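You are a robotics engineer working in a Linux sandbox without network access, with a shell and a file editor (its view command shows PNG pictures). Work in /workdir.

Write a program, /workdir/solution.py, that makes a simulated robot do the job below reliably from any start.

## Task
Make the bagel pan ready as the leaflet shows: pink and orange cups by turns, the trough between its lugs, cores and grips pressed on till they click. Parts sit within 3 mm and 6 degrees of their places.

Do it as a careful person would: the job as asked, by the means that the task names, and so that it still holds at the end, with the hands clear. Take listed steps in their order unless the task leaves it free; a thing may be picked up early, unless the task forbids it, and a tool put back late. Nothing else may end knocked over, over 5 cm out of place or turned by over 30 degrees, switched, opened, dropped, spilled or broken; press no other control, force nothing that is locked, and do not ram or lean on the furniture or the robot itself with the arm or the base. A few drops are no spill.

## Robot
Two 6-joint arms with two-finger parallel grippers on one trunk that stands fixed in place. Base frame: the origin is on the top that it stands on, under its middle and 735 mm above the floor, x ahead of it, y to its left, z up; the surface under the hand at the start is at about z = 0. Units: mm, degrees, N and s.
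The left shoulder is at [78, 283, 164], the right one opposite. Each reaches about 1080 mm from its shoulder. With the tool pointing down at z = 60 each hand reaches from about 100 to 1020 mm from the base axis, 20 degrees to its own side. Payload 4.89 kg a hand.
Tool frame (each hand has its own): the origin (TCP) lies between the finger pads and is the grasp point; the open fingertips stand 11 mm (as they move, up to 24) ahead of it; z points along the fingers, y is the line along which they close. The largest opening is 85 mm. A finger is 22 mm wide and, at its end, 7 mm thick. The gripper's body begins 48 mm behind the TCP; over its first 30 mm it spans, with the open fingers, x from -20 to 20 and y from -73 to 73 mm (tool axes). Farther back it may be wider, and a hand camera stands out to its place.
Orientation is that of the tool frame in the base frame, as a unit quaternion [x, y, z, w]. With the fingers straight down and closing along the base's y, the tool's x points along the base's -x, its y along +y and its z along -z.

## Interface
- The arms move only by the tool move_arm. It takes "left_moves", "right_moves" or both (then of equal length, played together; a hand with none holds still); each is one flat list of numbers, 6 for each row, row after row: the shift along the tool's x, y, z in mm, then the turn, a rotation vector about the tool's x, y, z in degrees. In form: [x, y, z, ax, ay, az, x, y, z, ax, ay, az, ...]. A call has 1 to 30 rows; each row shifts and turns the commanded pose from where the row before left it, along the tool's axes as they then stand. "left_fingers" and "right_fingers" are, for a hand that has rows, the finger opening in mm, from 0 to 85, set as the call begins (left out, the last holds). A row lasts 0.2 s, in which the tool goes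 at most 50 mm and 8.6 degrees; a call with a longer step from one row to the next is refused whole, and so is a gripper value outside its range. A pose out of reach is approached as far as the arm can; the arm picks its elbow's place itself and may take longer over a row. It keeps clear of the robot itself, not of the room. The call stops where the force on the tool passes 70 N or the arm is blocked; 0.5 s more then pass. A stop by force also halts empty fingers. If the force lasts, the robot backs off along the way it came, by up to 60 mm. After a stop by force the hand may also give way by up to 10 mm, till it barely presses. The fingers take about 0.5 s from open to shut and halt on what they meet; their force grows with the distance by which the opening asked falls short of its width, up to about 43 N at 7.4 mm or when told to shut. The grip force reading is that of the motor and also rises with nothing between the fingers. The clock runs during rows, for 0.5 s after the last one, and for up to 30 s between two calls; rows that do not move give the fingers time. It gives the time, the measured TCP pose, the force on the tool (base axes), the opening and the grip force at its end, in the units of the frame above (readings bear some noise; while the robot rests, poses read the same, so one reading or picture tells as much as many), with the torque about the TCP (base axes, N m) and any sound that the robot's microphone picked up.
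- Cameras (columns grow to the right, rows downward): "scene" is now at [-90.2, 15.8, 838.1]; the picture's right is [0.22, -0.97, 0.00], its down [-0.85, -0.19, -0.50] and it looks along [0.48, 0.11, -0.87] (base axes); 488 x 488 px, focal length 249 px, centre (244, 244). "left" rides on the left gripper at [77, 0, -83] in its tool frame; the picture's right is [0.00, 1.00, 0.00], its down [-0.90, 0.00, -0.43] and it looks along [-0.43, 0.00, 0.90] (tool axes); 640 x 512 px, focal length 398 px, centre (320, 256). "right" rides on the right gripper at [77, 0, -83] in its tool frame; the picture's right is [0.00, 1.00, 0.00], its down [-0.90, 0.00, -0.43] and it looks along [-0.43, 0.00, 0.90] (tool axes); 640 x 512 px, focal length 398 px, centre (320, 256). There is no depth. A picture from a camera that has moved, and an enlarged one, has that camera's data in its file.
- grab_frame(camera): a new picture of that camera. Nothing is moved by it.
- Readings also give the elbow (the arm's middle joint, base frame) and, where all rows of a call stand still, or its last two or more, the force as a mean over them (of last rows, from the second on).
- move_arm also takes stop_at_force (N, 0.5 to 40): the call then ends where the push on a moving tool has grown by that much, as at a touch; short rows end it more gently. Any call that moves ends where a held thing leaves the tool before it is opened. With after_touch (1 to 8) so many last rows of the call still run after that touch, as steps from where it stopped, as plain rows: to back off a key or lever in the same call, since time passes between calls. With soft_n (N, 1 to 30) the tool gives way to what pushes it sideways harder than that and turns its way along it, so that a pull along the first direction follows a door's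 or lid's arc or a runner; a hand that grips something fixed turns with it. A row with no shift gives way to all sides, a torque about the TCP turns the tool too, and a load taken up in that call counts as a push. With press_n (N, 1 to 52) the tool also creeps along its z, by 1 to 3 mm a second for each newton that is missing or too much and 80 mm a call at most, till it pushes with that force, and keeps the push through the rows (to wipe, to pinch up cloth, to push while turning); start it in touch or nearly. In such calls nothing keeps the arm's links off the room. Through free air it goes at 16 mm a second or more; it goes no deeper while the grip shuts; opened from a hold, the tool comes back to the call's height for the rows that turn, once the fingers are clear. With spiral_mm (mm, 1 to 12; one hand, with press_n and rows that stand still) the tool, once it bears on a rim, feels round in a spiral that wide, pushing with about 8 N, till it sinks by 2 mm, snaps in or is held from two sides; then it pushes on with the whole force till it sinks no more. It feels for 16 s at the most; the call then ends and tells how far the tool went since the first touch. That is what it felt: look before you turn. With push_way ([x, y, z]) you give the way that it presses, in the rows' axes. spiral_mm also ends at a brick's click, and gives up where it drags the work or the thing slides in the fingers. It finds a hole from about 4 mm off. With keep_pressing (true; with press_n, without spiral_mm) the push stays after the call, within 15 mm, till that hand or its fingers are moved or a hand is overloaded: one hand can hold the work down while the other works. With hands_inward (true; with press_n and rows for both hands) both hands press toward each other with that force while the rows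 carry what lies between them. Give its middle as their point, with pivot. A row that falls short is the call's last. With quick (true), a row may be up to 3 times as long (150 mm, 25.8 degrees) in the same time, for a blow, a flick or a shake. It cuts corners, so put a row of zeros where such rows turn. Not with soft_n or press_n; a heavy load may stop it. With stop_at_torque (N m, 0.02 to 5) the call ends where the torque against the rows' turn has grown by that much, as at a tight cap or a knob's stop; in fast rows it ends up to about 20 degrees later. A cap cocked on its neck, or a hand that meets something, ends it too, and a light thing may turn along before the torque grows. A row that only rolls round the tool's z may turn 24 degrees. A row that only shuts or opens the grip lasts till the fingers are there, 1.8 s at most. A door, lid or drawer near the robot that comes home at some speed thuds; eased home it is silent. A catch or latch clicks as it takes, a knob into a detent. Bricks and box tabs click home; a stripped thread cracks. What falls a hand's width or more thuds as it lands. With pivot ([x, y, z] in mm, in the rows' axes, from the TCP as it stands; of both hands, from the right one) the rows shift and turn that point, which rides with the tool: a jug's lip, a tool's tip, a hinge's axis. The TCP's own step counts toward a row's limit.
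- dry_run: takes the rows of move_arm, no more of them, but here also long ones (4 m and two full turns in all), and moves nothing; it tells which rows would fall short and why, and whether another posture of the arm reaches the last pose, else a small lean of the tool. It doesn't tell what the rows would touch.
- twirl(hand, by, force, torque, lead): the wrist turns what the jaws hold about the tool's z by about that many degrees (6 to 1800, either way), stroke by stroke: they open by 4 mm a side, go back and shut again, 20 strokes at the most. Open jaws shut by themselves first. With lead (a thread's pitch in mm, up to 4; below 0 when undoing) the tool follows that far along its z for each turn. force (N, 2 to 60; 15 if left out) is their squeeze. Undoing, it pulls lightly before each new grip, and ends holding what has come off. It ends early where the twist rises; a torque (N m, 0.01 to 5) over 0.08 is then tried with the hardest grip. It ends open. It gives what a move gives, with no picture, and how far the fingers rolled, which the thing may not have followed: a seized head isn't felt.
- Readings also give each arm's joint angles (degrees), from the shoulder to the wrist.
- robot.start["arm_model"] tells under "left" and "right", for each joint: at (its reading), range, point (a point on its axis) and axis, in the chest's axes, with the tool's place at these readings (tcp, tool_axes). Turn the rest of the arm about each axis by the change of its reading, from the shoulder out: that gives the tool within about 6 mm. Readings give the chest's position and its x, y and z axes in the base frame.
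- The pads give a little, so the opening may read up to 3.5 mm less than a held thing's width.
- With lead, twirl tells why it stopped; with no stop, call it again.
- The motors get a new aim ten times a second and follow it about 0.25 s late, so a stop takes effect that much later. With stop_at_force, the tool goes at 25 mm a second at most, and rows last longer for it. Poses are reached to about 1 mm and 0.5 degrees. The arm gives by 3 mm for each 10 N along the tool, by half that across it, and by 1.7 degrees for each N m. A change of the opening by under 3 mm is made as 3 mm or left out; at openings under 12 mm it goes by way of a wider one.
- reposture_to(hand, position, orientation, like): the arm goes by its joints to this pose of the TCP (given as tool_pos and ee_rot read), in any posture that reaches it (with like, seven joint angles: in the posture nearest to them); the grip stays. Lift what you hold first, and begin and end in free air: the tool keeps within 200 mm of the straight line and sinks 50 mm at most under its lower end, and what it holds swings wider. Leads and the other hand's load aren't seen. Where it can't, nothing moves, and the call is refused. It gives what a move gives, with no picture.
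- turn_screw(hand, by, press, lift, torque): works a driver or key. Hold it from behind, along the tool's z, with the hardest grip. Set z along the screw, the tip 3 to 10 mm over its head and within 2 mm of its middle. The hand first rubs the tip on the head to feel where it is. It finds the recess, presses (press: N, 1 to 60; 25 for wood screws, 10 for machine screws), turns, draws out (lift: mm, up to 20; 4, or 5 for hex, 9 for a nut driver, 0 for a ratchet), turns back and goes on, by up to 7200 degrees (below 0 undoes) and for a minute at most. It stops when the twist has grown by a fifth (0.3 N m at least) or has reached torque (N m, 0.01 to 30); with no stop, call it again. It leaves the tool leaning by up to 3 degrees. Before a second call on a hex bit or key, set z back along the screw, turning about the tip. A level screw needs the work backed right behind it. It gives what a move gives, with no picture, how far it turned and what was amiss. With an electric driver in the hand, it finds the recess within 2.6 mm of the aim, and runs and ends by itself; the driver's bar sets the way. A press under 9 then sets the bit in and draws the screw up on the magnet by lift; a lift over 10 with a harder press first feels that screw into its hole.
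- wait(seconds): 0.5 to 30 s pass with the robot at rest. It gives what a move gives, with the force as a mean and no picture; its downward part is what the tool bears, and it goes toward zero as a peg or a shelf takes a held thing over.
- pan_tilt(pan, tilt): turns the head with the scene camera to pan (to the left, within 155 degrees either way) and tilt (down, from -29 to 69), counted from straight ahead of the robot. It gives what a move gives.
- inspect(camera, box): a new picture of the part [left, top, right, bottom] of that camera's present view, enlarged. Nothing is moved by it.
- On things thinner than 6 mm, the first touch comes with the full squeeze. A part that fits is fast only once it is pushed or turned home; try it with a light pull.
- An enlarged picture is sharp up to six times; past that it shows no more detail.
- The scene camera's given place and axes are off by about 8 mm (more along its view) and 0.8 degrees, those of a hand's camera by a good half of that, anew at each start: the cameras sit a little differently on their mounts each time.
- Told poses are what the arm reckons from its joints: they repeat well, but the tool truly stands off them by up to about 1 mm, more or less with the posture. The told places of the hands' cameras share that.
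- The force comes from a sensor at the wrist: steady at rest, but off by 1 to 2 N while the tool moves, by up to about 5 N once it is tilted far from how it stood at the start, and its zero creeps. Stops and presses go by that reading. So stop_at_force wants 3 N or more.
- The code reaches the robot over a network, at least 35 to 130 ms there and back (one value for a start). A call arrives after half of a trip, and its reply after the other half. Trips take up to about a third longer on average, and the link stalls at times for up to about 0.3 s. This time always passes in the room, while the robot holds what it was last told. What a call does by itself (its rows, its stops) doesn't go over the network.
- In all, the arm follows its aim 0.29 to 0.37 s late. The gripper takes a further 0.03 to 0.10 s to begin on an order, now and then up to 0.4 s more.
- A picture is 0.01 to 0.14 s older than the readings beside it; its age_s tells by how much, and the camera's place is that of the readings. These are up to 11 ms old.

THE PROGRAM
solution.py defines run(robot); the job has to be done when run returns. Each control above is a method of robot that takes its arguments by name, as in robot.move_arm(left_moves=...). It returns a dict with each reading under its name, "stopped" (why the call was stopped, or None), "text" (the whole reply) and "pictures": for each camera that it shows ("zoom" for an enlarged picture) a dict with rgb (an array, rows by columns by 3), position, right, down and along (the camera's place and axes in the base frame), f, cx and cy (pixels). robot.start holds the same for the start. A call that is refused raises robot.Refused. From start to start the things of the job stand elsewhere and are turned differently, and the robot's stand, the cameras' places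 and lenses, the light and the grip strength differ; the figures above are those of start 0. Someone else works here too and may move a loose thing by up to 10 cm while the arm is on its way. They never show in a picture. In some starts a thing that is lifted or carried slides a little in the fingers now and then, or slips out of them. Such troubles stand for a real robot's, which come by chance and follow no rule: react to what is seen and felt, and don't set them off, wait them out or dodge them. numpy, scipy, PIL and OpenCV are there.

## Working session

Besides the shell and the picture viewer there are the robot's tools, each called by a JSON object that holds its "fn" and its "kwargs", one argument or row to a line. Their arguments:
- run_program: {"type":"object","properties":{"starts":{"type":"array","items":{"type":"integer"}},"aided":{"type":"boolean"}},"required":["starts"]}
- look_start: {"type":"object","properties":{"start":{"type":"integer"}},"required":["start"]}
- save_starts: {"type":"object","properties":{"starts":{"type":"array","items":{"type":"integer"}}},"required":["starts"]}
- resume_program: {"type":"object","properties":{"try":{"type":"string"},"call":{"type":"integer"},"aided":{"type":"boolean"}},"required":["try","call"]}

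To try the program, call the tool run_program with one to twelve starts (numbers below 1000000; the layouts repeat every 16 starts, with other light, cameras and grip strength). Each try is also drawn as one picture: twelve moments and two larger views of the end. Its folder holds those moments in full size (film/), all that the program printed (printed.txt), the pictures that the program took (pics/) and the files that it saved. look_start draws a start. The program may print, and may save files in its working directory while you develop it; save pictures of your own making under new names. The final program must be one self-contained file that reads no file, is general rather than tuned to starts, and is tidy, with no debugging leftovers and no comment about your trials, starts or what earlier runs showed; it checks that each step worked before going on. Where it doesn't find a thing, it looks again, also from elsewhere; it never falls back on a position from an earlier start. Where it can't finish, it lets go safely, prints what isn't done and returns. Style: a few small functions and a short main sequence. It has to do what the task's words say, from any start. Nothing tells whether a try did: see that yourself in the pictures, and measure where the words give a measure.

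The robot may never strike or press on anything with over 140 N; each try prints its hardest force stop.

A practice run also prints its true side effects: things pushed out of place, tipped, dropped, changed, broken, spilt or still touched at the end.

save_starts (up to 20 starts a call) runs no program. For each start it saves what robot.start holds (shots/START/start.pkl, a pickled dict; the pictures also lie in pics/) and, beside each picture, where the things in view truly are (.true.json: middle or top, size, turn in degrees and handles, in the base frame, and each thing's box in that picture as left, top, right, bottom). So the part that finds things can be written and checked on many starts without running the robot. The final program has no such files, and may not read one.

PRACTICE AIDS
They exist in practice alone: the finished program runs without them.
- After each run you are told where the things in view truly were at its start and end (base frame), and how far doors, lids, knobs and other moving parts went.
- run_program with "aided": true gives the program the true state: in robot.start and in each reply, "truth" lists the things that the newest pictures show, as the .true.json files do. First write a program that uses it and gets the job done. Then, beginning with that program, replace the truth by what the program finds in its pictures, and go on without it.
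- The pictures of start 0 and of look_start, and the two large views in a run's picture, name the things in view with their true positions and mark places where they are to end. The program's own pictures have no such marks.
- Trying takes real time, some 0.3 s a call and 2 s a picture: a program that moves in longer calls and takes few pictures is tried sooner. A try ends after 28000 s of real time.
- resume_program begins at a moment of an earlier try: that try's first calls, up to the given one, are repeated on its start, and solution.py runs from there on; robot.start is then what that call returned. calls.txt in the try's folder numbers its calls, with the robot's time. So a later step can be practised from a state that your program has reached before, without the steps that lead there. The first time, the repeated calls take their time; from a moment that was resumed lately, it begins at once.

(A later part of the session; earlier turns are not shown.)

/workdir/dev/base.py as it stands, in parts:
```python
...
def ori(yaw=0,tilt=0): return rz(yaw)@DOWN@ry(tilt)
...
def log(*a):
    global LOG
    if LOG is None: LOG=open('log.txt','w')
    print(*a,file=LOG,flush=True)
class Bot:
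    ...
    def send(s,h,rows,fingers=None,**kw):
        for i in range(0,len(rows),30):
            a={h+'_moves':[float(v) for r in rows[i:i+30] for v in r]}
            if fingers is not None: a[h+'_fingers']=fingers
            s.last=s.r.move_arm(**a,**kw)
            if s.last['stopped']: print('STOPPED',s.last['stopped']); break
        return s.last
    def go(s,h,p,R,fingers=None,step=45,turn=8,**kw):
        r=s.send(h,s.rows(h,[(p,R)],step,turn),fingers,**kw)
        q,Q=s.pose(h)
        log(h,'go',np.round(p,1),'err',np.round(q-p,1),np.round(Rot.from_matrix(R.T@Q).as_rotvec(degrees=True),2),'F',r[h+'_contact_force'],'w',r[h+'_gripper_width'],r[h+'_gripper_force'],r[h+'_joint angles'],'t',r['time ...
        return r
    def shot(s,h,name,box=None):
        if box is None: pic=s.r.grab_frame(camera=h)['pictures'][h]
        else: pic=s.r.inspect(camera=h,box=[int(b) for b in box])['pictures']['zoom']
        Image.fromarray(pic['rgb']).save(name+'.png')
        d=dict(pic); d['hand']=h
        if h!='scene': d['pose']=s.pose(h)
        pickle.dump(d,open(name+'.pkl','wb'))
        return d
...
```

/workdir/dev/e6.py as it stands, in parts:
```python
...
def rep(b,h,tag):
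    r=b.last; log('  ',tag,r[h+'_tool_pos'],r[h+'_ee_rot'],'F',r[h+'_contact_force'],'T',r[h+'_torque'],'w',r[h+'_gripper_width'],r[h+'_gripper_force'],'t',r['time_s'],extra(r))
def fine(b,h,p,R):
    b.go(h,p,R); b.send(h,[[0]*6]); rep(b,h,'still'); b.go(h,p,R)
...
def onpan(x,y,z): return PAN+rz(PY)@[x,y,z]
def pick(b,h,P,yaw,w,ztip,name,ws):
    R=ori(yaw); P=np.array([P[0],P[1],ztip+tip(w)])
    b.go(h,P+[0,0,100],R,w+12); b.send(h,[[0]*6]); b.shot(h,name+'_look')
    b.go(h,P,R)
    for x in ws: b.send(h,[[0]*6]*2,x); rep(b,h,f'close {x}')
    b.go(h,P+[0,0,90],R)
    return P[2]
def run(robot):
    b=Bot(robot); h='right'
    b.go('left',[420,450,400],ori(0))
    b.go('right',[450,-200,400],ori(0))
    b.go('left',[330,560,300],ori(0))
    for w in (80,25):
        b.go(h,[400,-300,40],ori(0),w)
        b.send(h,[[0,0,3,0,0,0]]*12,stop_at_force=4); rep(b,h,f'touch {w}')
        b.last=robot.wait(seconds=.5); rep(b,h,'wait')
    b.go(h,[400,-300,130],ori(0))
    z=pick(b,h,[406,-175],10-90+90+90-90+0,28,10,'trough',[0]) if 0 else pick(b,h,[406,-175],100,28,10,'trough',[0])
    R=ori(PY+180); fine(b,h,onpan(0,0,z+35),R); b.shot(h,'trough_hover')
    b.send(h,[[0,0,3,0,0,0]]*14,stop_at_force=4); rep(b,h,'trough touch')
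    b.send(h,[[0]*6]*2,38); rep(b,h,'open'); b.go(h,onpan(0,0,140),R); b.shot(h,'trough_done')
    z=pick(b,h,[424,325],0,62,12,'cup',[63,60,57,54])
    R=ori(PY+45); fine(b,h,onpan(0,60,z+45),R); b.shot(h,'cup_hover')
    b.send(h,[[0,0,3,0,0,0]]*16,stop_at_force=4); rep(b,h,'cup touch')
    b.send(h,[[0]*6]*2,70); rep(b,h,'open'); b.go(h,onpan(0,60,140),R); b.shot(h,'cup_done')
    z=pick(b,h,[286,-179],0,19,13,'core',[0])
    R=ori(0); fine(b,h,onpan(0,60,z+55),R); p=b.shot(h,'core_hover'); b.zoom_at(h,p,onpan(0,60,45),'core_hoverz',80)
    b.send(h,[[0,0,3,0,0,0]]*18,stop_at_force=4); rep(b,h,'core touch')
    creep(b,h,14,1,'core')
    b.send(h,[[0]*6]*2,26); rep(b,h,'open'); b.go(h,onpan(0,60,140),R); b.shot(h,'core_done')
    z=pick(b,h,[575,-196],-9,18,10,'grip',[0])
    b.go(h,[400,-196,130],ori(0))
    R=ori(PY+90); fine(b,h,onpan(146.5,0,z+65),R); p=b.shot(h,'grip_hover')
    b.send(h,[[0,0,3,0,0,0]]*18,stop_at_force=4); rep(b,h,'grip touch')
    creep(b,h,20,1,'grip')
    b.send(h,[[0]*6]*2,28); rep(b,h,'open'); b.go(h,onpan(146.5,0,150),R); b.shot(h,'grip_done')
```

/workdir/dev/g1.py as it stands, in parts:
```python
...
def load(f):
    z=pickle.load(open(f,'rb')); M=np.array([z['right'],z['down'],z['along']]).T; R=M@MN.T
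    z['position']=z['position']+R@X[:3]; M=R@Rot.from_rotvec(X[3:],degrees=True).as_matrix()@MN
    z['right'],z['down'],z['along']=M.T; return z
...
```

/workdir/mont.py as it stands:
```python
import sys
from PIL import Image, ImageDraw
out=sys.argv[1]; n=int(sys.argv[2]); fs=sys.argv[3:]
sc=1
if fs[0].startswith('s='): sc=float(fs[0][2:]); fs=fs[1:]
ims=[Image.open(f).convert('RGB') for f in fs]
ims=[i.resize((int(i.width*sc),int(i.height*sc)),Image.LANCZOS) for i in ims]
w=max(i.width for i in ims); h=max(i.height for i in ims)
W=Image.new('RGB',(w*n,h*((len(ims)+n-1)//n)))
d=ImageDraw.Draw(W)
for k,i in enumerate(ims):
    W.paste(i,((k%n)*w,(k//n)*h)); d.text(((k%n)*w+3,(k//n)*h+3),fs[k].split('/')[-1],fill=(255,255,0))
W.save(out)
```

View /tmp/m.png

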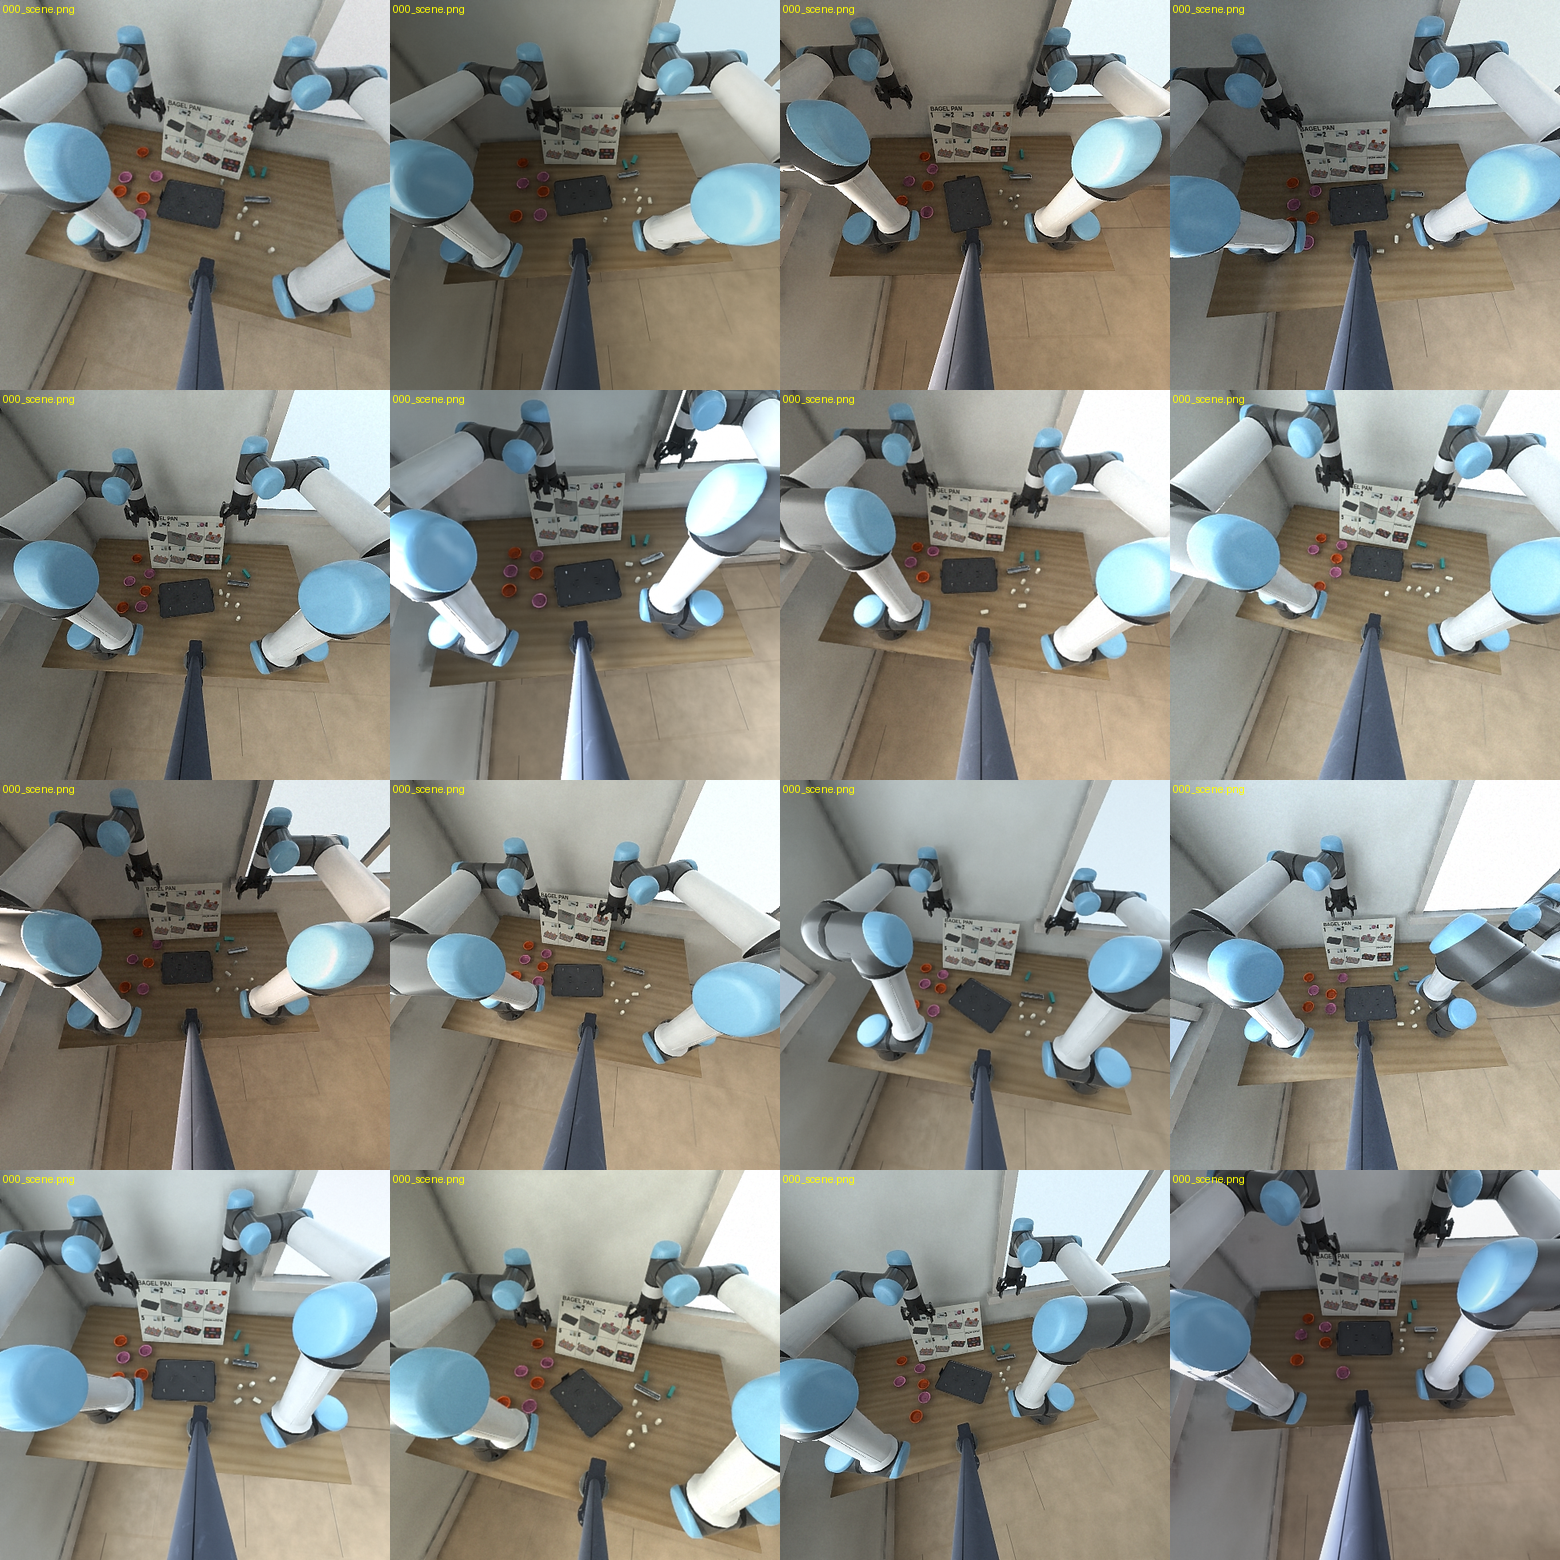

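```bash
cd /workdir; cat dev/k2.py; python - <<'E'
import pickle
d=pickle.load(open('shots/0/start.pkl','rb'))
print(d.keys())
for h in ('left','right'):
    m=d['arm_model'][h]
    print(h, m if not isinstance(m,dict) else {k:v for k,v in m.items()})
E
grep -n "go\|still\|touch" runs/008_start0/log.txt | cut -c1-210 | sed -n 1,60p
```

```text
exec(open('dev/base.py').read()); exec(open('dev/kin.py').read())
rows=pickle.load(open('/tmp/rows.pkl','rb'))
rr=[r for r in rows if r[0]=='base']
j3=np.array([r[6]['j3'] for r in rr]); print(np.histogram(j3,[0,140,145,150,153,155,156,157,158,159,160,165]))
rest=[r for r in rr if r[6]['j3']<157]
import collections
rad={'W':58,'W-W1':45,'W1-F':45,'body':40,'cam':19,'box':17,'knuck':19,'fing':15,'tip':11}
fr={'base':76,'col':60,'sh':62,'up':55}
c=collections.defaultdict(list)
for r in rest:
    k=min(r[5],key=lambda k:r[5][k]-rad[k[0]]-fr[k[1]]); c[k].append(round(r[5][k]-rad[k[0]]-fr[k[1]]))
for k,v in c.items(): print(k,len(v),np.percentile(v,[0,10,50,90,100]))
rr=[r for r in rows if r[0]=='mast']
for r in rr[:24]: print(r[1],r[2].round(0),round(r[3]),r[4],{k[0]:round(v) for k,v in r[5].items() if k[1]=='foot' and k[0] in('fing','tip','cam','knuck')})
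# mast triangulation
r='runs/006_start1/'
A=pickle.load(open(r+'mast1.pkl','rb'));B=pickle.load(open(r+'mast2.pkl','rb'))
def ray(z,u,v):
    d=z['along']+z['right']*(u-z['cx'])/z['f']+z['down']*(v-z['cy'])/z['f']; return z['position'],d/np.linalg.norm(d)
def tri(*rs):
    M=sum(np.eye(3)-np.outer(d,d) for p,d in rs); b=sum((np.eye(3)-np.outer(d,d))@p for p,d in rs); x=np.linalg.solve(M,b); return x.round(0),[np.linalg.norm(np.cross(x-p,d)).round(1) for p,d in rs]
print('plate front top corner',tri(ray(A,340,236),ray(B,908-640,284)), tri(ray(A,266,240),ray(B,902-640,298)))
for z,u,v in[(B,990-640,306),(B,1018-640,450)]:
    p,d=ray(z,u,v); print('pole',(p-d*p[1]/d[1]).round(0))
for z,u,v in[(A,320,122)]:
    p,d=ray(z,u,v); print('foot',(p-d*p[2]/d[2]).round(0))
for z,u,v in[(A,320,162)]:
    p,d=ray(z,u,v); print('foot top',(p+d*(50-p[0])/d[0]).round(0))
dict_keys(['stopped', 'text', 'time_s', 'left_tool_pos', 'left_ee_rot', 'left_contact_force', 'left_torque', 'left_gripper_width', 'left_gripper_force', 'left_joint angles', 'left_elbow', 'right_tool_pos', 'right_ee_rot', 'right_contact_force', 'right_torque', 'right_gripper_width', 'right_gripper_force', 'right_joint angles', 'right_elbow', 'chest position', 'chest axes', 'head pan, tilt', 'pictures', 'arm_model'])
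left {'at': [-7.5, -2.88, 0.0, 102.85, 99.99, 89.96, -7.53], 'range': [[-170.0, 170.0], [-95.0, 112.0], [0.0, 0.0], [2.0, 164.0], [-66.0, 273.0], [-170.0, 170.0], [-175.0, 175.0]], 'point': [[60.0, 420.0, 0.0], [78.0, 283.2, 0.0], [78.0, 283.2, 0.0], [39.8, 410.3, 424.5], [422.5, 460.6, 356.6], [439.1, 334.7, 356.6], [538.3, 347.7, 256.7]], 'axis': [[0.0, 0.0, -1.0], [-0.1305, 0.9915, 0.0], [0.0, 0.0, 0.0], [-0.1305, 0.9915, 0.0], [0.1305, -0.9915, 0.0], [0.9915, 0.1305, 0.0004], [-0.0005, 0.0007, 1.0]], 'slides': [False, False, False, False, False, False, False], 'tcp': [538.4, 347.6, 114.6], 'tool_axes': [[-1.0, 0.0006, -0.0005], [0.0006, 1.0, -0.0007], [0.0005, -0.0007, -1.0]]}
right {'at': [17.89, 8.96, 0.0, 87.88, 96.94, 89.96, 17.91], 'range': [[-170.0, 170.0], [-95.0, 112.0], [0.0, 0.0], [2.0, 164.0], [-66.0, 273.0], [-170.0, 170.0], [-175.0, 175.0]], 'point': [[60.0, -420.0, 0.0], [17.6, -288.7, 0.0], [17.6, -288.7, 0.0], [120.8, -393.0, 419.9], [491.2, -273.4, 373.1], [452.2, -152.6, 373.1], [547.5, -121.7, 273.3]], 'axis': [[0.0, 0.0, 1.0], [-0.3072, 0.9516, 0.0], [0.0, 0.0, 0.0], [-0.3072, 0.9516, 0.0], [0.3072, -0.9516, 0.0], [-0.9516, -0.3072, -0.0017], [0.0014, 0.0012, -1.0]], 'slides': [False, False, False, False, False, False, False], 'tcp': [547.7, -121.6, 131.3], 'tool_axes': [[-1.0, 0.0003, -0.0014], [0.0003, 1.0, 0.0012], [0.0014, 0.0012, -1.0]]}
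1:left go [420 450 400] err [-0.1 -0.3 -0.4] [ 0.11 -0.34  0.  ] F [-0.2, -0.9, 0.2] w 85.3 0.1 [-26.7, -20.6, 0.0, 98.9, 78.5, 89.8, -26.7] t 1.7 []
2:right go [ 450 -200  400] err [-0.4  0.   0.7] [-0.23 -0.34  0.  ] F [-0.2, 0.1, 0.0] w 85.3 0.0 [11.9, -8.4, 0.0, 90.0, 81.9, 89.9, 11.9] t 3.2 []
3:left go [330 560 300] err [0.6 0.3 0. ] [ 0.23 -0.23  0.  ] F [0.0, -0.5, 0.1] w 85.3 0.1 [-53.7, -30.9, 0.0, 118.9, 87.9, 89.7, -53.7] t 4.8 []
4:right go [ 400 -300   40] err [-1.2 -1.2  0.8] [ 0.23  0.23 -0.11] F [0.4, -0.2, 1.0] w 80.1 0.1 [-2.4, -1.5, 0.0, 142.7, 141.0, 90.2, -2.5] t 7.3 []
5:   touch 80 [399.2, -301.1, 13.0] [0.0, 1.0, -0.001, -0.002] F [0.2, -1.2, 2.1] T [0.17, 0.02, 0.02] w 80.3 0.0 t 10.1 ["stopped in row 11 (right hand): the force on the tool changed by as much as was asked; 
7:right go [ 400 -300   40] err [ 0.  -0.6  0.2] [ 0.11  0.   -0.11] F [0.2, -0.1, 0.6] w 24.4 0.0 [-2.4, -1.3, 0.0, 142.8, 141.5, 90.1, -2.5] t 12.8 []
8:   touch 25 [399.8, -300.6, 24.0] [0.0, 1.0, -0.001, 0.0] F [0.0, -0.1, 1.3] T [0.02, -0.02, 0.01] w 24.4 0.1 t 14.9 ["stopped in row 8 (right hand): the force on the tool changed by as much as was asked; the
10:right go [ 400 -300  130] err [ 0.1  0.  -0.4] [ 0.11 -0.11  0.  ] F [0.0, -0.5, 0.8] w 24.4 0.0 [-2.3, -13.5, 0.0, 135.2, 121.8, 90.1, -2.4] t 17.3 []
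11:right go [ 406.  -175.   133.6] err [-0.2  0.   0.6] [ 0.29 -0.54 -0.23] F [0.0, -0.1, 1.3] w 40.3 0.0 [16.6, -3.9, 0.0, 126.8, 123.1, 89.6, -83.6] t 20.8 []
12:right go [ 406.  -175.    33.6] err [ 0.  -0.2  0.4] [0.06 0.25 0.02] F [-0.2, -0.9, 0.8] w 40.3 0.0 [17.0, 8.2, 0.0, 133.8, 142.0, 90.2, -83.0] t 23.2 []
14:right go [ 406.  -175.   123.6] err [-0.1 -0.1 -0.4] [ 0.1  -0.24  0.02] F [-0.3, -0.4, -0.4] w 28.1 42.8 [16.7, -2.8, 0.0, 127.6, 124.9, 89.7, -83.3] t 25.7 []
15:right go [327.9 120.4  68.6] err [ 0.   0.  -0.5] [-0.    0.16  0.13] F [-0.1, 0.0, -0.5] w 28.1 42.7 [50.8, 24.8, 0.0, 102.9, 127.5, 90.1, -39.7] t 28.0 []
16:   still [328.2, 120.3, 68.3] [0.71, -0.704, 0.001, 0.001] F [0.2, 0.4, -0.4] T [-0.04, 0.0, 0.02] w 28.1 42.3 t 28.9 []
17:right go [327.9 120.4  68.6] err [ 0.2 -0.2  0.6] [-0.    0.16  0.13] F [0.2, 0.1, -0.1] w 28.1 43.1 [50.8, 24.7, 0.0, 102.8, 127.4, 90.1, -39.7] t 29.8 []
18:   trough touch [327.8, 120.8, 38.2] [0.71, -0.704, 0.001, 0.001] F [0.3, -0.2, 1.1] T [0.05, 0.03, 0.03] w 28.1 42.7 t 33.1 ["stopped in row 12 (right hand): the force on the tool changed by as much as was 
20:right go [327.9 120.4 140. ] err [-0.2 -0.5  0.5] [-0.08 -0.41 -0.35] F [0.9, 0.1, 0.7] w 38.0 0.0 [50.6, 19.2, 0.0, 98.7, 118.1, 89.7, -40.4] t 35.8 []
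21:right go [424.  325.  130.4] err [ 0.3 -0.5 -0.3] [0.23 0.11 0.11] F [0.0, -0.1, 0.7] w 74.1 0.0 [54.6, 51.2, 0.0, 47.3, 98.3, 90.1, 54.7] t 39.1 []
22:right go [424.  325.   30.4] err [ 0.3  0.3 -0.1] [0.   0.34 0.  ] F [0.7, 0.3, 1.1] w 74.1 0.0 [54.6, 55.5, 0.0, 54.2, 109.6, 89.7, 54.6] t 41.6 []
27:right go [424.  325.  120.4] err [ 0.6  0.9 -1.8] [-0.11  0.34  0.  ] F [0.2, -0.2, 0.3] w 55.1 3.5 [54.6, 51.6, 0.0, 48.2, 99.8, 89.7, 54.6] t 47.8 []
28:right go [387.9 121.1  75.4] err [-0.4 -0.6  1.3] [ 0.17 -0.19  0.14] F [0.5, -0.2, 0.3] w 55.1 3.3 [46.6, 27.4, 0.0, 97.2, 124.5, 90.2, 91.1] t 49.8 []
29:   still [387.3, 120.8, 76.6] [0.378, 0.926, -0.003, 0.002] F [0.4, 0.1, 0.7] T [0.0, 0.06, 0.01] w 55.1 3.6 t 50.7 []
30:right go [387.9 121.1  75.4] err [0.5 0.3 0.2] [0.04 0.11 0.03] F [0.2, -0.2, 0.5] w 55.1 3.2 [46.5, 27.5, 0.0, 97.2, 124.8, 89.9, 90.9] t 51.6 []
31:   cup touch [388.4, 121.3, 34.7] [0.378, 0.926, 0.0, -0.001] F [0.0, -0.2, 0.8] T [0.04, -0.01, 0.03] w 54.9 3.0 t 55.5 ["stopped in row 16 (right hand): the force on the tool changed by as much as was aske
33:right go [387.9 121.1 140. ] err [-0.6 -0.1  0.9] [-0.06  0.15  0.03] F [-0.6, -0.3, 0.3] w 70.5 0.0 [46.6, 22.9, 0.0, 93.2, 116.2, 89.9, 91.0] t 58.2 []
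34:right go [ 286.  -179.   137.1] err [-0.4 -0.1 -0.8] [-0.46 -0.11  0.11] F [0.1, -0.1, 0.0] w 31.7 0.0 [22.6, -20.0, 0.0, 138.3, 118.5, 89.7, 22.8] t 60.7 []
35:right go [ 286.  -179.    37.1] err [ 0.1  0.1 -0. ] [ 0.   -0.11 -0.34] F [0.1, -0.4, 0.8] w 31.7 0.1 [23.0, -5.5, 0.0, 147.3, 141.9, 90.1, 22.6] t 63.2 []
37:right go [ 286.  -179.   127.1] err [0.2 0.1 0.2] [0.   0.11 0.23] F [0.1, -0.5, 0.6] w 15.6 42.6 [22.9, -18.7, 0.0, 138.9, 120.1, 90.0, 23.1] t 65.8 []
38:right go [387.9 121.1  92.1] err [-0.9  0.  -1. ] [0.11 0.23 0.11] F [-0.6, -0.2, 0.9] w 15.6 42.7 [46.6, 26.3, 0.0, 96.3, 122.5, 89.9, 46.7] t 68.2 []
39:   still [387.5, 120.9, 91.5] [0.002, 1.0, 0.0, -0.002] F [-0.6, -0.3, 0.7] T [0.04, -0.1, 0.0] w 15.6 42.8 t 69.1 []
40:right go [387.9 121.1  92.1] err [ 0.3 -0.1 -0.6] [-0.11 -0.23 -0.46] F [-0.1, -0.5, 0.2] w 15.6 42.7 [46.6, 26.2, 0.0, 96.5, 122.9, 90.1, 46.2] t 70.0 []
41:   core touch [388.2, 121.5, 46.4] [-0.003, 1.0, 0.001, 0.002] F [0.5, -0.6, 1.5] T [0.07, 0.12, 0.02] w 18.5 42.6 t 74.6 ["stopped in row 18 (right hand): the force on the tool changed by as much as was ask
57:right go [387.9 121.1 140. ] err [  0.8   0.4 -12.4] [ 0.    0.11 -0.34] F [0.0, -0.6, 0.8] w 26.0 0.0 [46.5, 23.9, 0.0, 93.8, 117.6, 89.9, 46.2] t 97.3 []
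58:right go [ 575.  -196.   134.2] err [-1.8 -1.2  0.2] [0.26 0.32 0.29] F [-0.1, -0.3, 0.8] w 29.9 0.0 [9.7, 14.5, 0.0, 105.9, 120.1, 90.1, 18.9] t 100.1 []
59:right go [ 575.  -196.    34.2] err [-0.1  0.6 -0.2] [-0.33  0.14  0.29] F [0.2, 0.0, 1.0] w 29.9 0.0 [9.6, 23.4, 0.0, 111.7, 135.1, 89.7, 18.9] t 102.6 []
61:right go [ 575.  -196.   124.2] err [0.1 0.3 0.4] [ 0.22 -0.13 -0.17] F [0.5, -0.2, 0.6] w 17.9 42.5 [9.8, 15.4, 0.0, 106.5, 122.0, 90.2, 18.6] t 105.0 []
62:right go [ 400 -196  130] err [-0.5 -0.2 -0.8] [ 0.11 -0.23 -0.11] F [0.5, 0.0, 0.6] w 17.9 42.9 [14.2, -5.9, 0.0, 129.3, 123.6, 90.1, 14.1] t 106.5 []
63:right go [329.5 -26.   99.2] err [0.6 0.1 0.7] [-0.11 -0.    0.16] F [0.1, -0.2, 0.6] w 17.9 42.2 [39.3, 6.9, 0.0, 121.6, 128.5, 89.9, 38.7] t 108.3 []
64:   still [330.3, -26.2, 100.1] [-0.004, 1.0, 0.001, 0.0] F [0.4, -0.2, 0.4] T [0.04, 0.03, 0.01] w 17.9 42.6 t 109.2 []
65:right go [329.5 -26.   99.2] err [-0.3 -0.4  0.6] [-0.11 -0.    0.16] F [0.1, -0.3, 0.7] w 17.9 43.0 [39.3, 6.8, 0.0, 121.7, 128.6, 89.9, 38.7] t 110.1 []
66:   grip touch [329.7, -25.9, 57.8] [-0.004, 1.0, 0.001, 0.0] F [0.2, -0.2, 1.5] T [0.03, -0.01, 0.02] w 17.9 43.2 t 114.2 ["stopped in row 16 (right hand): the force on the tool changed by as much as was ask
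82:right go [329.5 -26.  150. ] err [ -0.4   0.  -13.3] [-0.    0.34 -0.41] F [0.4, 0.0, -0.1] w 28.1 0.0 [39.2, 3.7, 0.0, 118.5, 121.9, 89.7, 38.2] t 135.8 []
```

```bash
cd /workdir; python mont.py /tmp/m.png 4 s=0.7 runs/008_start0/{trough,cup,core,grip}_look.png runs/008_start0/{trough,cup,core,grip}_hover.png runs/008_start0/{trough,cup,core,grip}_done.png
```

```text
(no output)
```

View /tmp/m.png

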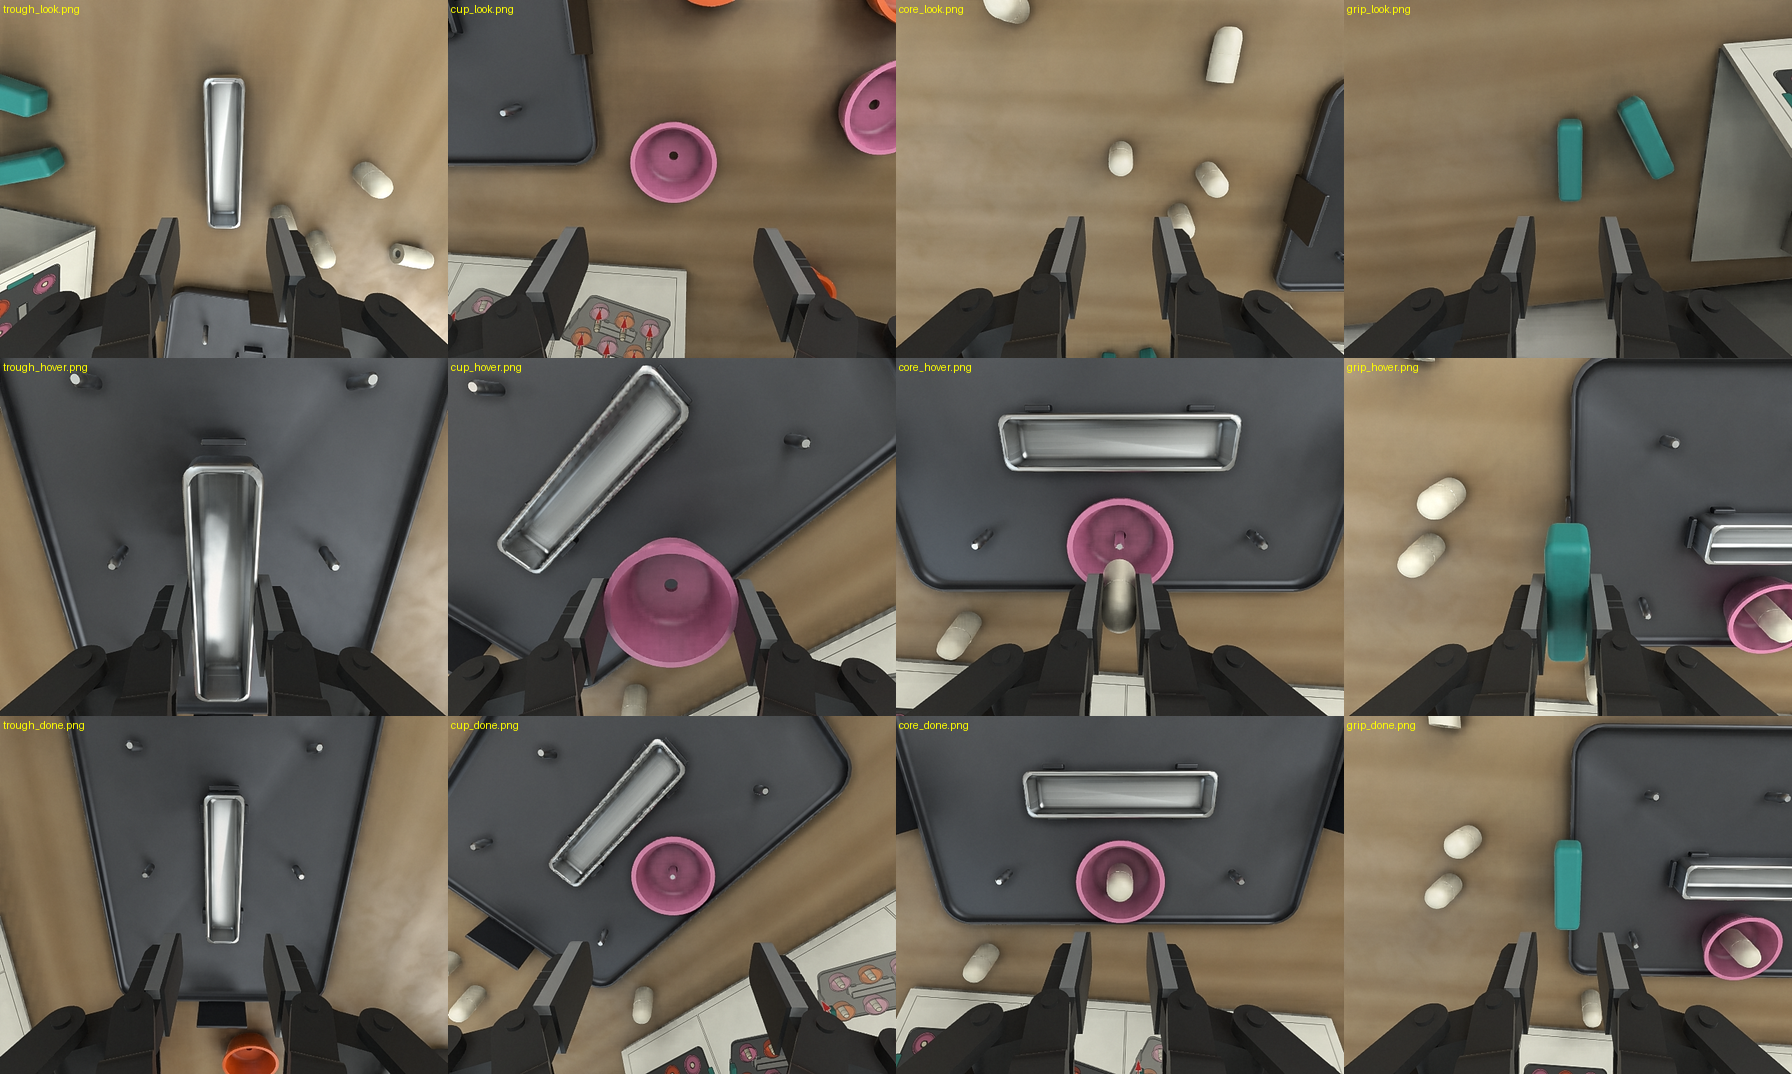

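```bash
cd /workdir; python - <<'E'
s=open('dev/e6.py').read()
head=s.split('def run(robot):')[0]
body='''
def probe(b,h,P,R,offs,n,tag,top):
    for o in offs:
        b.go(h,P+[o[0],o[1],0],R)
        b.send(h,[[0,0,3,0,0,0]]*n,stop_at_force=4)
        r=b.last; log('PROBE',tag,o,np.round(np.array(r[h+'_tool_pos'])-P+[0,0,top],1),r[h+'_contact_force'],r[h+'_gripper_width'],(r['stopped'] or '')[:40])
        b.send(h,[[0,0,-top/2,0,0,0]]*2)
def run(robot):
    b=Bot(robot); h='right'
    b.go('left',[420,450,400],ori(0))
    b.go('right',[450,-200,400],ori(0))
    b.go('left',[330,560,300],ori(0))
    z=pick(b,h,[406,-175],100,28,10,'trough',[0])
    R=ori(PY+180); fine(b,h,onpan(0,0,z+35),R)
    probe(b,h,onpan(0,0,z+4.3+15),R,[(1.5,0),(-1.5,0),(2.5,0),(-2.5,0),(0,2.5),(0,-2.5),(3.5,0),(0,3.5)],8,'trough',15)
    fine(b,h,onpan(0,0,z+35),R)
    b.send(h,[[0,0,3,0,0,0]]*14,stop_at_force=4); rep(b,h,'trough touch')
    b.send(h,[[0]*6]*2,38); rep(b,h,'open'); b.go(h,onpan(0,0,140),R)
    z=pick(b,h,[424,325],0,62,12,'cup',[54])
    R=ori(0); fine(b,h,onpan(0,60,z+45),R)
    probe(b,h,onpan(0,60,z+4.3+27),R,[(0,0),(0,1),(0,-1),(1,0),(-1,0),(0,2),(0,-2),(2,0),(-2,0),(0,3)],12,'cup',27)
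    fine(b,h,onpan(0,60,z+45),R); b.shot(h,'cup_hover')
    b.send(h,[[0,0,3,0,0,0]]*16,stop_at_force=4); rep(b,h,'cup touch')
    b.send(h,[[0]*6]*2,70); rep(b,h,'open'); b.go(h,onpan(0,60,140),R); b.shot(h,'cup_done')
    z=pick(b,h,[286,-179],0,19,13,'core',[0])
    R=ori(0); fine(b,h,onpan(0,60,z+55),R)
    probe(b,h,onpan(0,60,z+8.2+24),R,[(0,0),(0,1),(0,-1),(1,0),(-1,0),(0,2),(0,-2),(2,0),(-2,0),(0,3),(3,0)],11,'core',24)
    fine(b,h,onpan(0,60,z+35),R); b.shot(h,'core_hover')
    b.go(h,onpan(0,60,z+35)+[2.5,2,0],R)
    b.send(h,[[0,0,3,0,0,0]]*18,stop_at_force=4); rep(b,h,'core touch')
    b.send(h,[[0]*6]*3,press_n=24,spiral_mm=5); rep(b,h,'core spiral')
    b.shot(h,'core_spiral')
    b.send(h,[[0]*6]*2,26); rep(b,h,'open'); b.go(h,onpan(0,60,140),R); b.shot(h,'core_done')
    z=pick(b,h,[575,-196],-9,18,10,'grip',[0])
    b.go(h,[400,-196,130],ori(0))
    R=ori(PY+90); fine(b,h,onpan(146.5,0,z+65),R)
    probe(b,h,onpan(146.5,0,z+22.1+24),R,[(0,0),(0,1),(0,-1),(1,0),(-1,0),(0,2),(0,-2),(2,0),(-2,0),(0,3),(3,0)],11,'grip',24)
    fine(b,h,onpan(146.5,0,z+50),R)
    b.send(h,[[0,0,3,0,0,0]]*18,stop_at_force=4); rep(b,h,'grip touch')
    b.send(h,[[0]*6]*3,press_n=24); rep(b,h,'grip press')
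    b.send(h,[[0]*6]*2,28); rep(b,h,'open'); b.go(h,onpan(146.5,0,150),R); b.shot(h,'grip_done')
'''
open('dev/e7.py','w').write(head+body)
open('solution.py','w').write(open('dev/base.py').read().replace("print('STOPPED',s.last['stopped']); ","")+head+body)
E
```

```text
(no output)
```

{"fn": "run_program", "kwargs": {
  "starts": [0]
}}

```text
start 0: the program ran to its end; ended at 256 s after 193 calls; force stops 0; side effects: none; picture: runs/009_start0/film.png
truly, at the start (base frame, mm): bagel pan middle [328.0, 120.0, 20.0], turned -89.0 degrees; pink ring cup middle [205.0, 333.0, 12.0], turned -88.0 degrees; orange ring cup middle [292.0, 346.0, 12.0], turned 108.0 degrees; pink ring cup middle [383.0, 471.0, 12.0], turned -90.0 degrees; orange ring cup middle [302.0, 466.0, 12.0], turned 92.0 degrees; pink ring cup middle [424.0, 325.0, 12.0], turned -93.0 degrees; orange ring cup middle [558.0, 445.0, 12.0], turned -92.0 degrees; steam trough middle [406.0, -175.0, 12.0], turned -80.0 degrees; centre core middle [304.0, -105.0, 17.0], turned -119.0 degrees; centre core middle [212.0, -107.0, 10.0], turned 176.0 degrees; centre core middle [183.0, -250.0, 17.0], turned -112.0 degrees; centre core middle [469.0, 1.0, 17.0], turned -114.0 degrees; centre core middle [286.0, -179.0, 17.0], turned -68.0 degrees; centre core middle [345.0, -126.0, 17.0], turned -87.0 degrees; handle grip middle [565.0, -137.0, 13.0], turned -69.0 degrees; handle grip middle [575.0, -196.0, 13.0], turned -99.0 degrees
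truly, at the end (base frame, mm): bagel pan middle [328.0, 120.0, 20.0], turned -89.0 degrees; pink ring cup middle [388.0, 121.0, 16.0], turned -97.0 degrees; orange ring cup middle [558.0, 445.0, 12.0], turned -92.0 degrees; steam trough middle [328.0, 121.0, 16.0], turned -89.0 degrees; centre core middle [304.0, -105.0, 17.0], turned -119.0 degrees; centre core middle [212.0, -107.0, 10.0], turned 176.0 degrees; centre core middle [183.0, -250.0, 17.0], turned -112.0 degrees; centre core middle [469.0, 1.0, 17.0], turned -114.0 degrees; centre core middle [388.0, 121.0, 26.0], turned -67.0 degrees; centre core middle [345.0, -126.0, 17.0], turned -87.0 degrees; handle grip middle [329.0, -26.0, 35.0], turned -90.0 degrees; leaflet middle [622.0, 121.0, 133.0], turned -95.0 degrees
```

```bash
cd /workdir; grep -v "right go\|left go" runs/009_start0/log.txt | cut -c1-420
```

```text
   close 0 [405.8, -175.0, 33.9] [0.766, -0.643, -0.001, -0.001] F [-0.5, 0.3, 1.2] T [-0.04, -0.05, 0.01] w 28.1 42.8 t 11.9 []
   still [327.2, 121.0, 68.6] [0.712, -0.702, 0.0, 0.001] F [0.5, -0.2, 0.0] T [0.04, 0.06, 0.0] w 28.1 43.1 t 16.1 []
PROBE trough (1.5, 0) [1.6 0.2 6.9] [0.6, -0.1, 0.8] 28.1 stopped in row 5 (right hand): the force
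PROBE trough (-1.5, 0) [-1.5 -0.5  7.1] [0.2, 0.3, 1.2] 28.1 stopped in row 5 (right hand): the force
PROBE trough (2.5, 0) [2.5 1.  7.1] [0.4, 0.2, 1.4] 28.1 stopped in row 5 (right hand): the force
PROBE trough (-2.5, 0) [-2.6 -0.2  7. ] [0.5, 0.2, 1.6] 28.1 stopped in row 5 (right hand): the force
PROBE trough (0, 2.5) [0.7 2.6 6.5] [0.2, -0.5, 0.6] 28.1 stopped in row 6 (right hand): the force
PROBE trough (0, -2.5) [-0.5 -2.9  7.2] [0.9, -0.1, 0.5] 28.1 stopped in row 5 (right hand): the force
PROBE trough (3.5, 0) [4.1 0.  6.9] [0.3, 0.6, 1.1] 28.1 stopped in row 5 (right hand): the force
PROBE trough (0, 3.5) [-0.2  3.5  6.4] [0.1, -0.3, 1.4] 28.1 stopped in row 5 (right hand): the force
   still [327.6, 119.9, 68.2] [0.709, -0.705, 0.001, 0.001] F [-0.4, 0.4, -0.4] T [-0.04, -0.05, 0.0] w 28.1 42.2 t 48.2 []
   trough touch [328.1, 121.1, 38.2] [0.712, -0.702, -0.001, 0.0] F [0.0, 0.0, 1.5] T [-0.12, 0.01, 0.01] w 28.1 42.7 t 52.2 ["stopped in row 13 (right hand): the force on the tool changed by as much as was asked; the commanded pose now lies on the row's line, as far along as the tool got"]
   open [328.1, 121.1, 38.2] [0.712, -0.702, -0.001, 0.0] F [-0.2, 0.2, 0.8] T [-0.01, -0.03, 0.02] w 38.0 0.0 t 53.5 []
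   close 54 [424.0, 325.8, 31.8] [-0.002, 1.0, 0.0, 0.0] F [-0.4, -0.4, 3.3] T [0.0, -0.04, 0.01] w 55.1 4.2 t 61.8 []
   still [388.4, 120.9, 75.1] [-0.002, 1.0, 0.0, 0.001] F [0.2, 0.3, 0.3] T [-0.03, 0.05, 0.02] w 55.1 3.4 t 65.5 []
PROBE cup (0, 0) [0.1 0.4 0.2] [-0.1, 0.1, 0.3] 54.9 stopped in row 11 (right hand): the forc
PROBE cup (0, 1) [-0.3  1.2 17.4] [0.6, -0.2, 0.4] 55.1 stopped in row 6 (right hand): the force
PROBE cup (0, -1) [ 0.8 -0.6  8.8] [0.3, -0.1, 0.0] 54.9 stopped in row 9 (right hand): the force
PROBE cup (1, 0) [ 0.6 -0.1 -0.8] [0.2, 0.0, 0.8] 55.1 stopped in row 12 (right hand): the forc
PROBE cup (-1, 0) [-0.2  0.2 -1.9] [0.4, 0.4, -0.1] 55.1 stopped in row 12 (right hand): the forc
PROBE cup (0, 2) [-0.1  2.1 15.6] [0.7, -0.1, 0.4] 55.1 stopped in row 6 (right hand): the force
PROBE cup (0, -2) [ 0.4 -1.4 14.4] [0.4, 0.3, 0.7] 54.9 stopped in row 7 (right hand): the force
PROBE cup (2, 0) [ 1.4  0.  -3.5] [0.4, -0.3, 0.4] 54.9 stopped in row 12 (right hand): the forc
PROBE cup (-2, 0) [-1.8  0.4 13.8] [0.1, -0.2, 0.0] 55.1 stopped in row 7 (right hand): the force
PROBE cup (0, 3) [ 0.4  2.3 14.8] [0.4, 0.0, 1.0] 55.1 stopped in row 7 (right hand): the force
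   still [387.4, 121.5, 75.4] [-0.001, 1.0, -0.002, 0.003] F [0.5, 0.3, 0.7] T [-0.02, 0.08, 0.0] w 55.1 3.1 t 112.4 []
   cup touch [388.8, 121.2, 29.0] [-0.001, 1.0, 0.001, -0.003] F [0.0, -0.2, 1.6] T [-0.02, -0.02, 0.01] w 55.1 3.0 t 118.0 ["stopped in row 16 (right hand): the force on the tool changed by as much as was asked; the commanded pose now lies on the row's line, as far along as the tool got"]
   open [387.7, 121.2, 29.2] [-0.001, 1.0, 0.001, -0.003] F [0.6, 0.0, 1.3] T [0.0, 0.07, 0.02] w 70.7 0.0 t 119.3 []
   close 0 [286.5, -179.7, 37.7] [0.002, 1.0, -0.002, -0.001] F [0.3, 0.0, 0.8] T [0.01, 0.04, 0.02] w 16.1 42.8 t 127.0 []
   still [386.1, 121.5, 91.0] [-0.002, 1.0, -0.001, -0.002] F [0.2, -0.1, 0.5] T [0.03, 0.02, -0.01] w 16.1 42.9 t 131.6 []
PROBE core (0, 0) [0.3 0.3 1.5] [-0.2, -1.1, 1.9] 18.5 stopped in row 10 (right hand): the forc
PROBE core (0, 1) [-0.4  0.7 11.9] [1.1, -2.8, -0.7] 18.5 stopped in row 6 (right hand): the force
PROBE core (0, -1) [ 0.5  0.1 11.9] [-0.9, 0.1, 0.7] 18.5 stopped in row 7 (right hand): the force
PROBE core (1, 0) [0.5 0.  1.4] [0.2, -0.5, 2.1] 18.5 stopped in row 10 (right hand): the forc
PROBE core (-1, 0) [-0.1 -0.1  1.6] [0.4, 0.2, 1.8] 18.5 stopped in row 10 (right hand): the forc
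PROBE core (0, 2) [ 0.1  1.8 14.4] [0.1, -1.4, 1.2] 18.5 stopped in row 5 (right hand): the force
PROBE core (0, -2) [-0.2 -0.8 11.8] [0.9, 1.5, -0.7] 18.5 stopped in row 6 (right hand): the force
PROBE core (2, 0) [ 1.7 -0.2 14. ] [0.7, -0.5, 0.6] 18.5 stopped in row 6 (right hand): the force
PROBE core (-2, 0) [-1.3  0.2 13. ] [1.2, -1.2, 1.1] 18.5 stopped in row 6 (right hand): the force
PROBE core (0, 3) [ 0.5  2.8 15.7] [-0.1, -0.6, 1.6] 18.5 stopped in row 5 (right hand): the force
PROBE core (3, 0) [ 3.3  0.2 15.8] [0.2, 0.1, 1.3] 18.5 stopped in row 5 (right hand): the force
   still [388.0, 121.5, 72.4] [0.004, 1.0, -0.003, -0.001] F [0.0, -0.2, 1.2] T [0.05, -0.01, 0.0] w 18.5 42.6 t 178.4 []
   core touch [389.1, 122.6, 60.0] [-0.001, 1.0, 0.001, 0.002] F [-0.5, -1.1, 1.5] T [-0.03, 0.13, 0.03] w 18.5 43.0 t 182.4 ["stopped in row 6 (right hand): the force on the tool changed by as much as was asked; the commanded pose now lies on the row's line, as far along as the tool got"]
   core spiral [388.0, 121.0, 45.3] [-0.001, 1.0, -0.001, 0.002] F [-0.4, -0.5, 3.5] T [0.02, 0.01, 0.0] w 18.5 43.3 t 186.1 ['the right tool went since the first touch: [-1.7, -1.8, -14.3]', 'heard: snap', 'stopped in row 3 (right hand): it sank and bears again, or is held from two sides; the commanded pose is now the measured one']
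   open [388.0, 121.0, 45.3] [-0.001, 1.0, -0.001, 0.002] F [-0.1, -0.2, 1.4] T [0.03, -0.01, 0.02] w 26.0 0.1 t 187.7 []
   close 0 [574.6, -196.1, 34.9] [0.076, 0.997, 0.001, 0.001] F [0.4, -0.2, 1.1] T [0.0, 0.03, 0.02] w 17.9 43.7 t 195.8 []
   still [329.5, -26.3, 99.9] [-0.008, 1.0, 0.0, -0.002] F [-0.3, -1.1, 0.5] T [0.17, -0.06, 0.01] w 17.9 42.9 t 201.1 []
PROBE grip (0, 0) [ 0.2 -0.2  1.8] [0.1, 0.1, 1.6] 17.9 stopped in row 10 (right hand): the forc
PROBE grip (0, 1) [-0.1  0.9 16.2] [0.4, -1.1, 0.8] 17.9 stopped in row 5 (right hand): the force
PROBE grip (0, -1) [ 0.1 -0.3  1.7] [-0.4, -0.8, 1.8] 17.9 stopped in row 10 (right hand): the forc
PROBE grip (1, 0) [ 0.5 -0.1  1.7] [-0.1, -0.8, 1.9] 17.9 stopped in row 10 (right hand): the forc
PROBE grip (-1, 0) [-0.4  0.   1.8] [0.0, -0.5, 1.3] 17.9 stopped in row 10 (right hand): the forc
PROBE grip (0, 2) [ 0.5  1.9 18.1] [-0.3, -0.4, 0.8] 17.9 stopped in row 4 (right hand): the force
PROBE grip (0, -2) [-0.1 -1.1 14.2] [-0.9, 0.5, -0.1] 17.9 stopped in row 6 (right hand): the force
PROBE grip (2, 0) [ 1.1  0.3 15.5] [-0.6, -0.5, 0.5] 17.9 stopped in row 5 (right hand): the force
PROBE grip (-2, 0) [-1.2  0.1 14.2] [0.9, -0.6, 0.1] 17.9 stopped in row 6 (right hand): the force
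PROBE grip (0, 3) [ 0.   2.8 18.4] [0.6, 0.1, 1.4] 17.9 stopped in row 4 (right hand): the force
PROBE grip (3, 0) [ 3.1  0.4 17.3] [0.4, 0.4, 1.9] 17.9 stopped in row 5 (right hand): the force
   still [329.2, -26.4, 84.6] [-0.004, 1.0, -0.002, -0.001] F [0.3, -0.5, 0.8] T [0.08, 0.03, 0.03] w 17.9 42.8 t 247.8 []
   grip touch [329.4, -26.1, 57.9] [-0.003, 1.0, -0.001, 0.003] F [-0.7, -0.6, 2.4] T [0.03, 0.05, 0.03] w 17.9 42.7 t 251.5 ["stopped in row 11 (right hand): the force on the tool changed by as much as was asked; the commanded pose now lies on the row's line, as far along as the tool got"]
   grip press [329.3, -26.3, 56.6] [-0.003, 1.0, -0.002, 0.002] F [-6.0, -5.0, 20.4] T [-0.05, 0.12, 0.04] w 17.9 42.5 t 252.8 ['heard: snap']
   open [329.2, -26.3, 56.6] [-0.003, 1.0, -0.001, 0.002] F [-0.5, -0.2, 1.2] T [0.05, -0.08, 0.03] w 28.1 0.0 t 254.6 []
```

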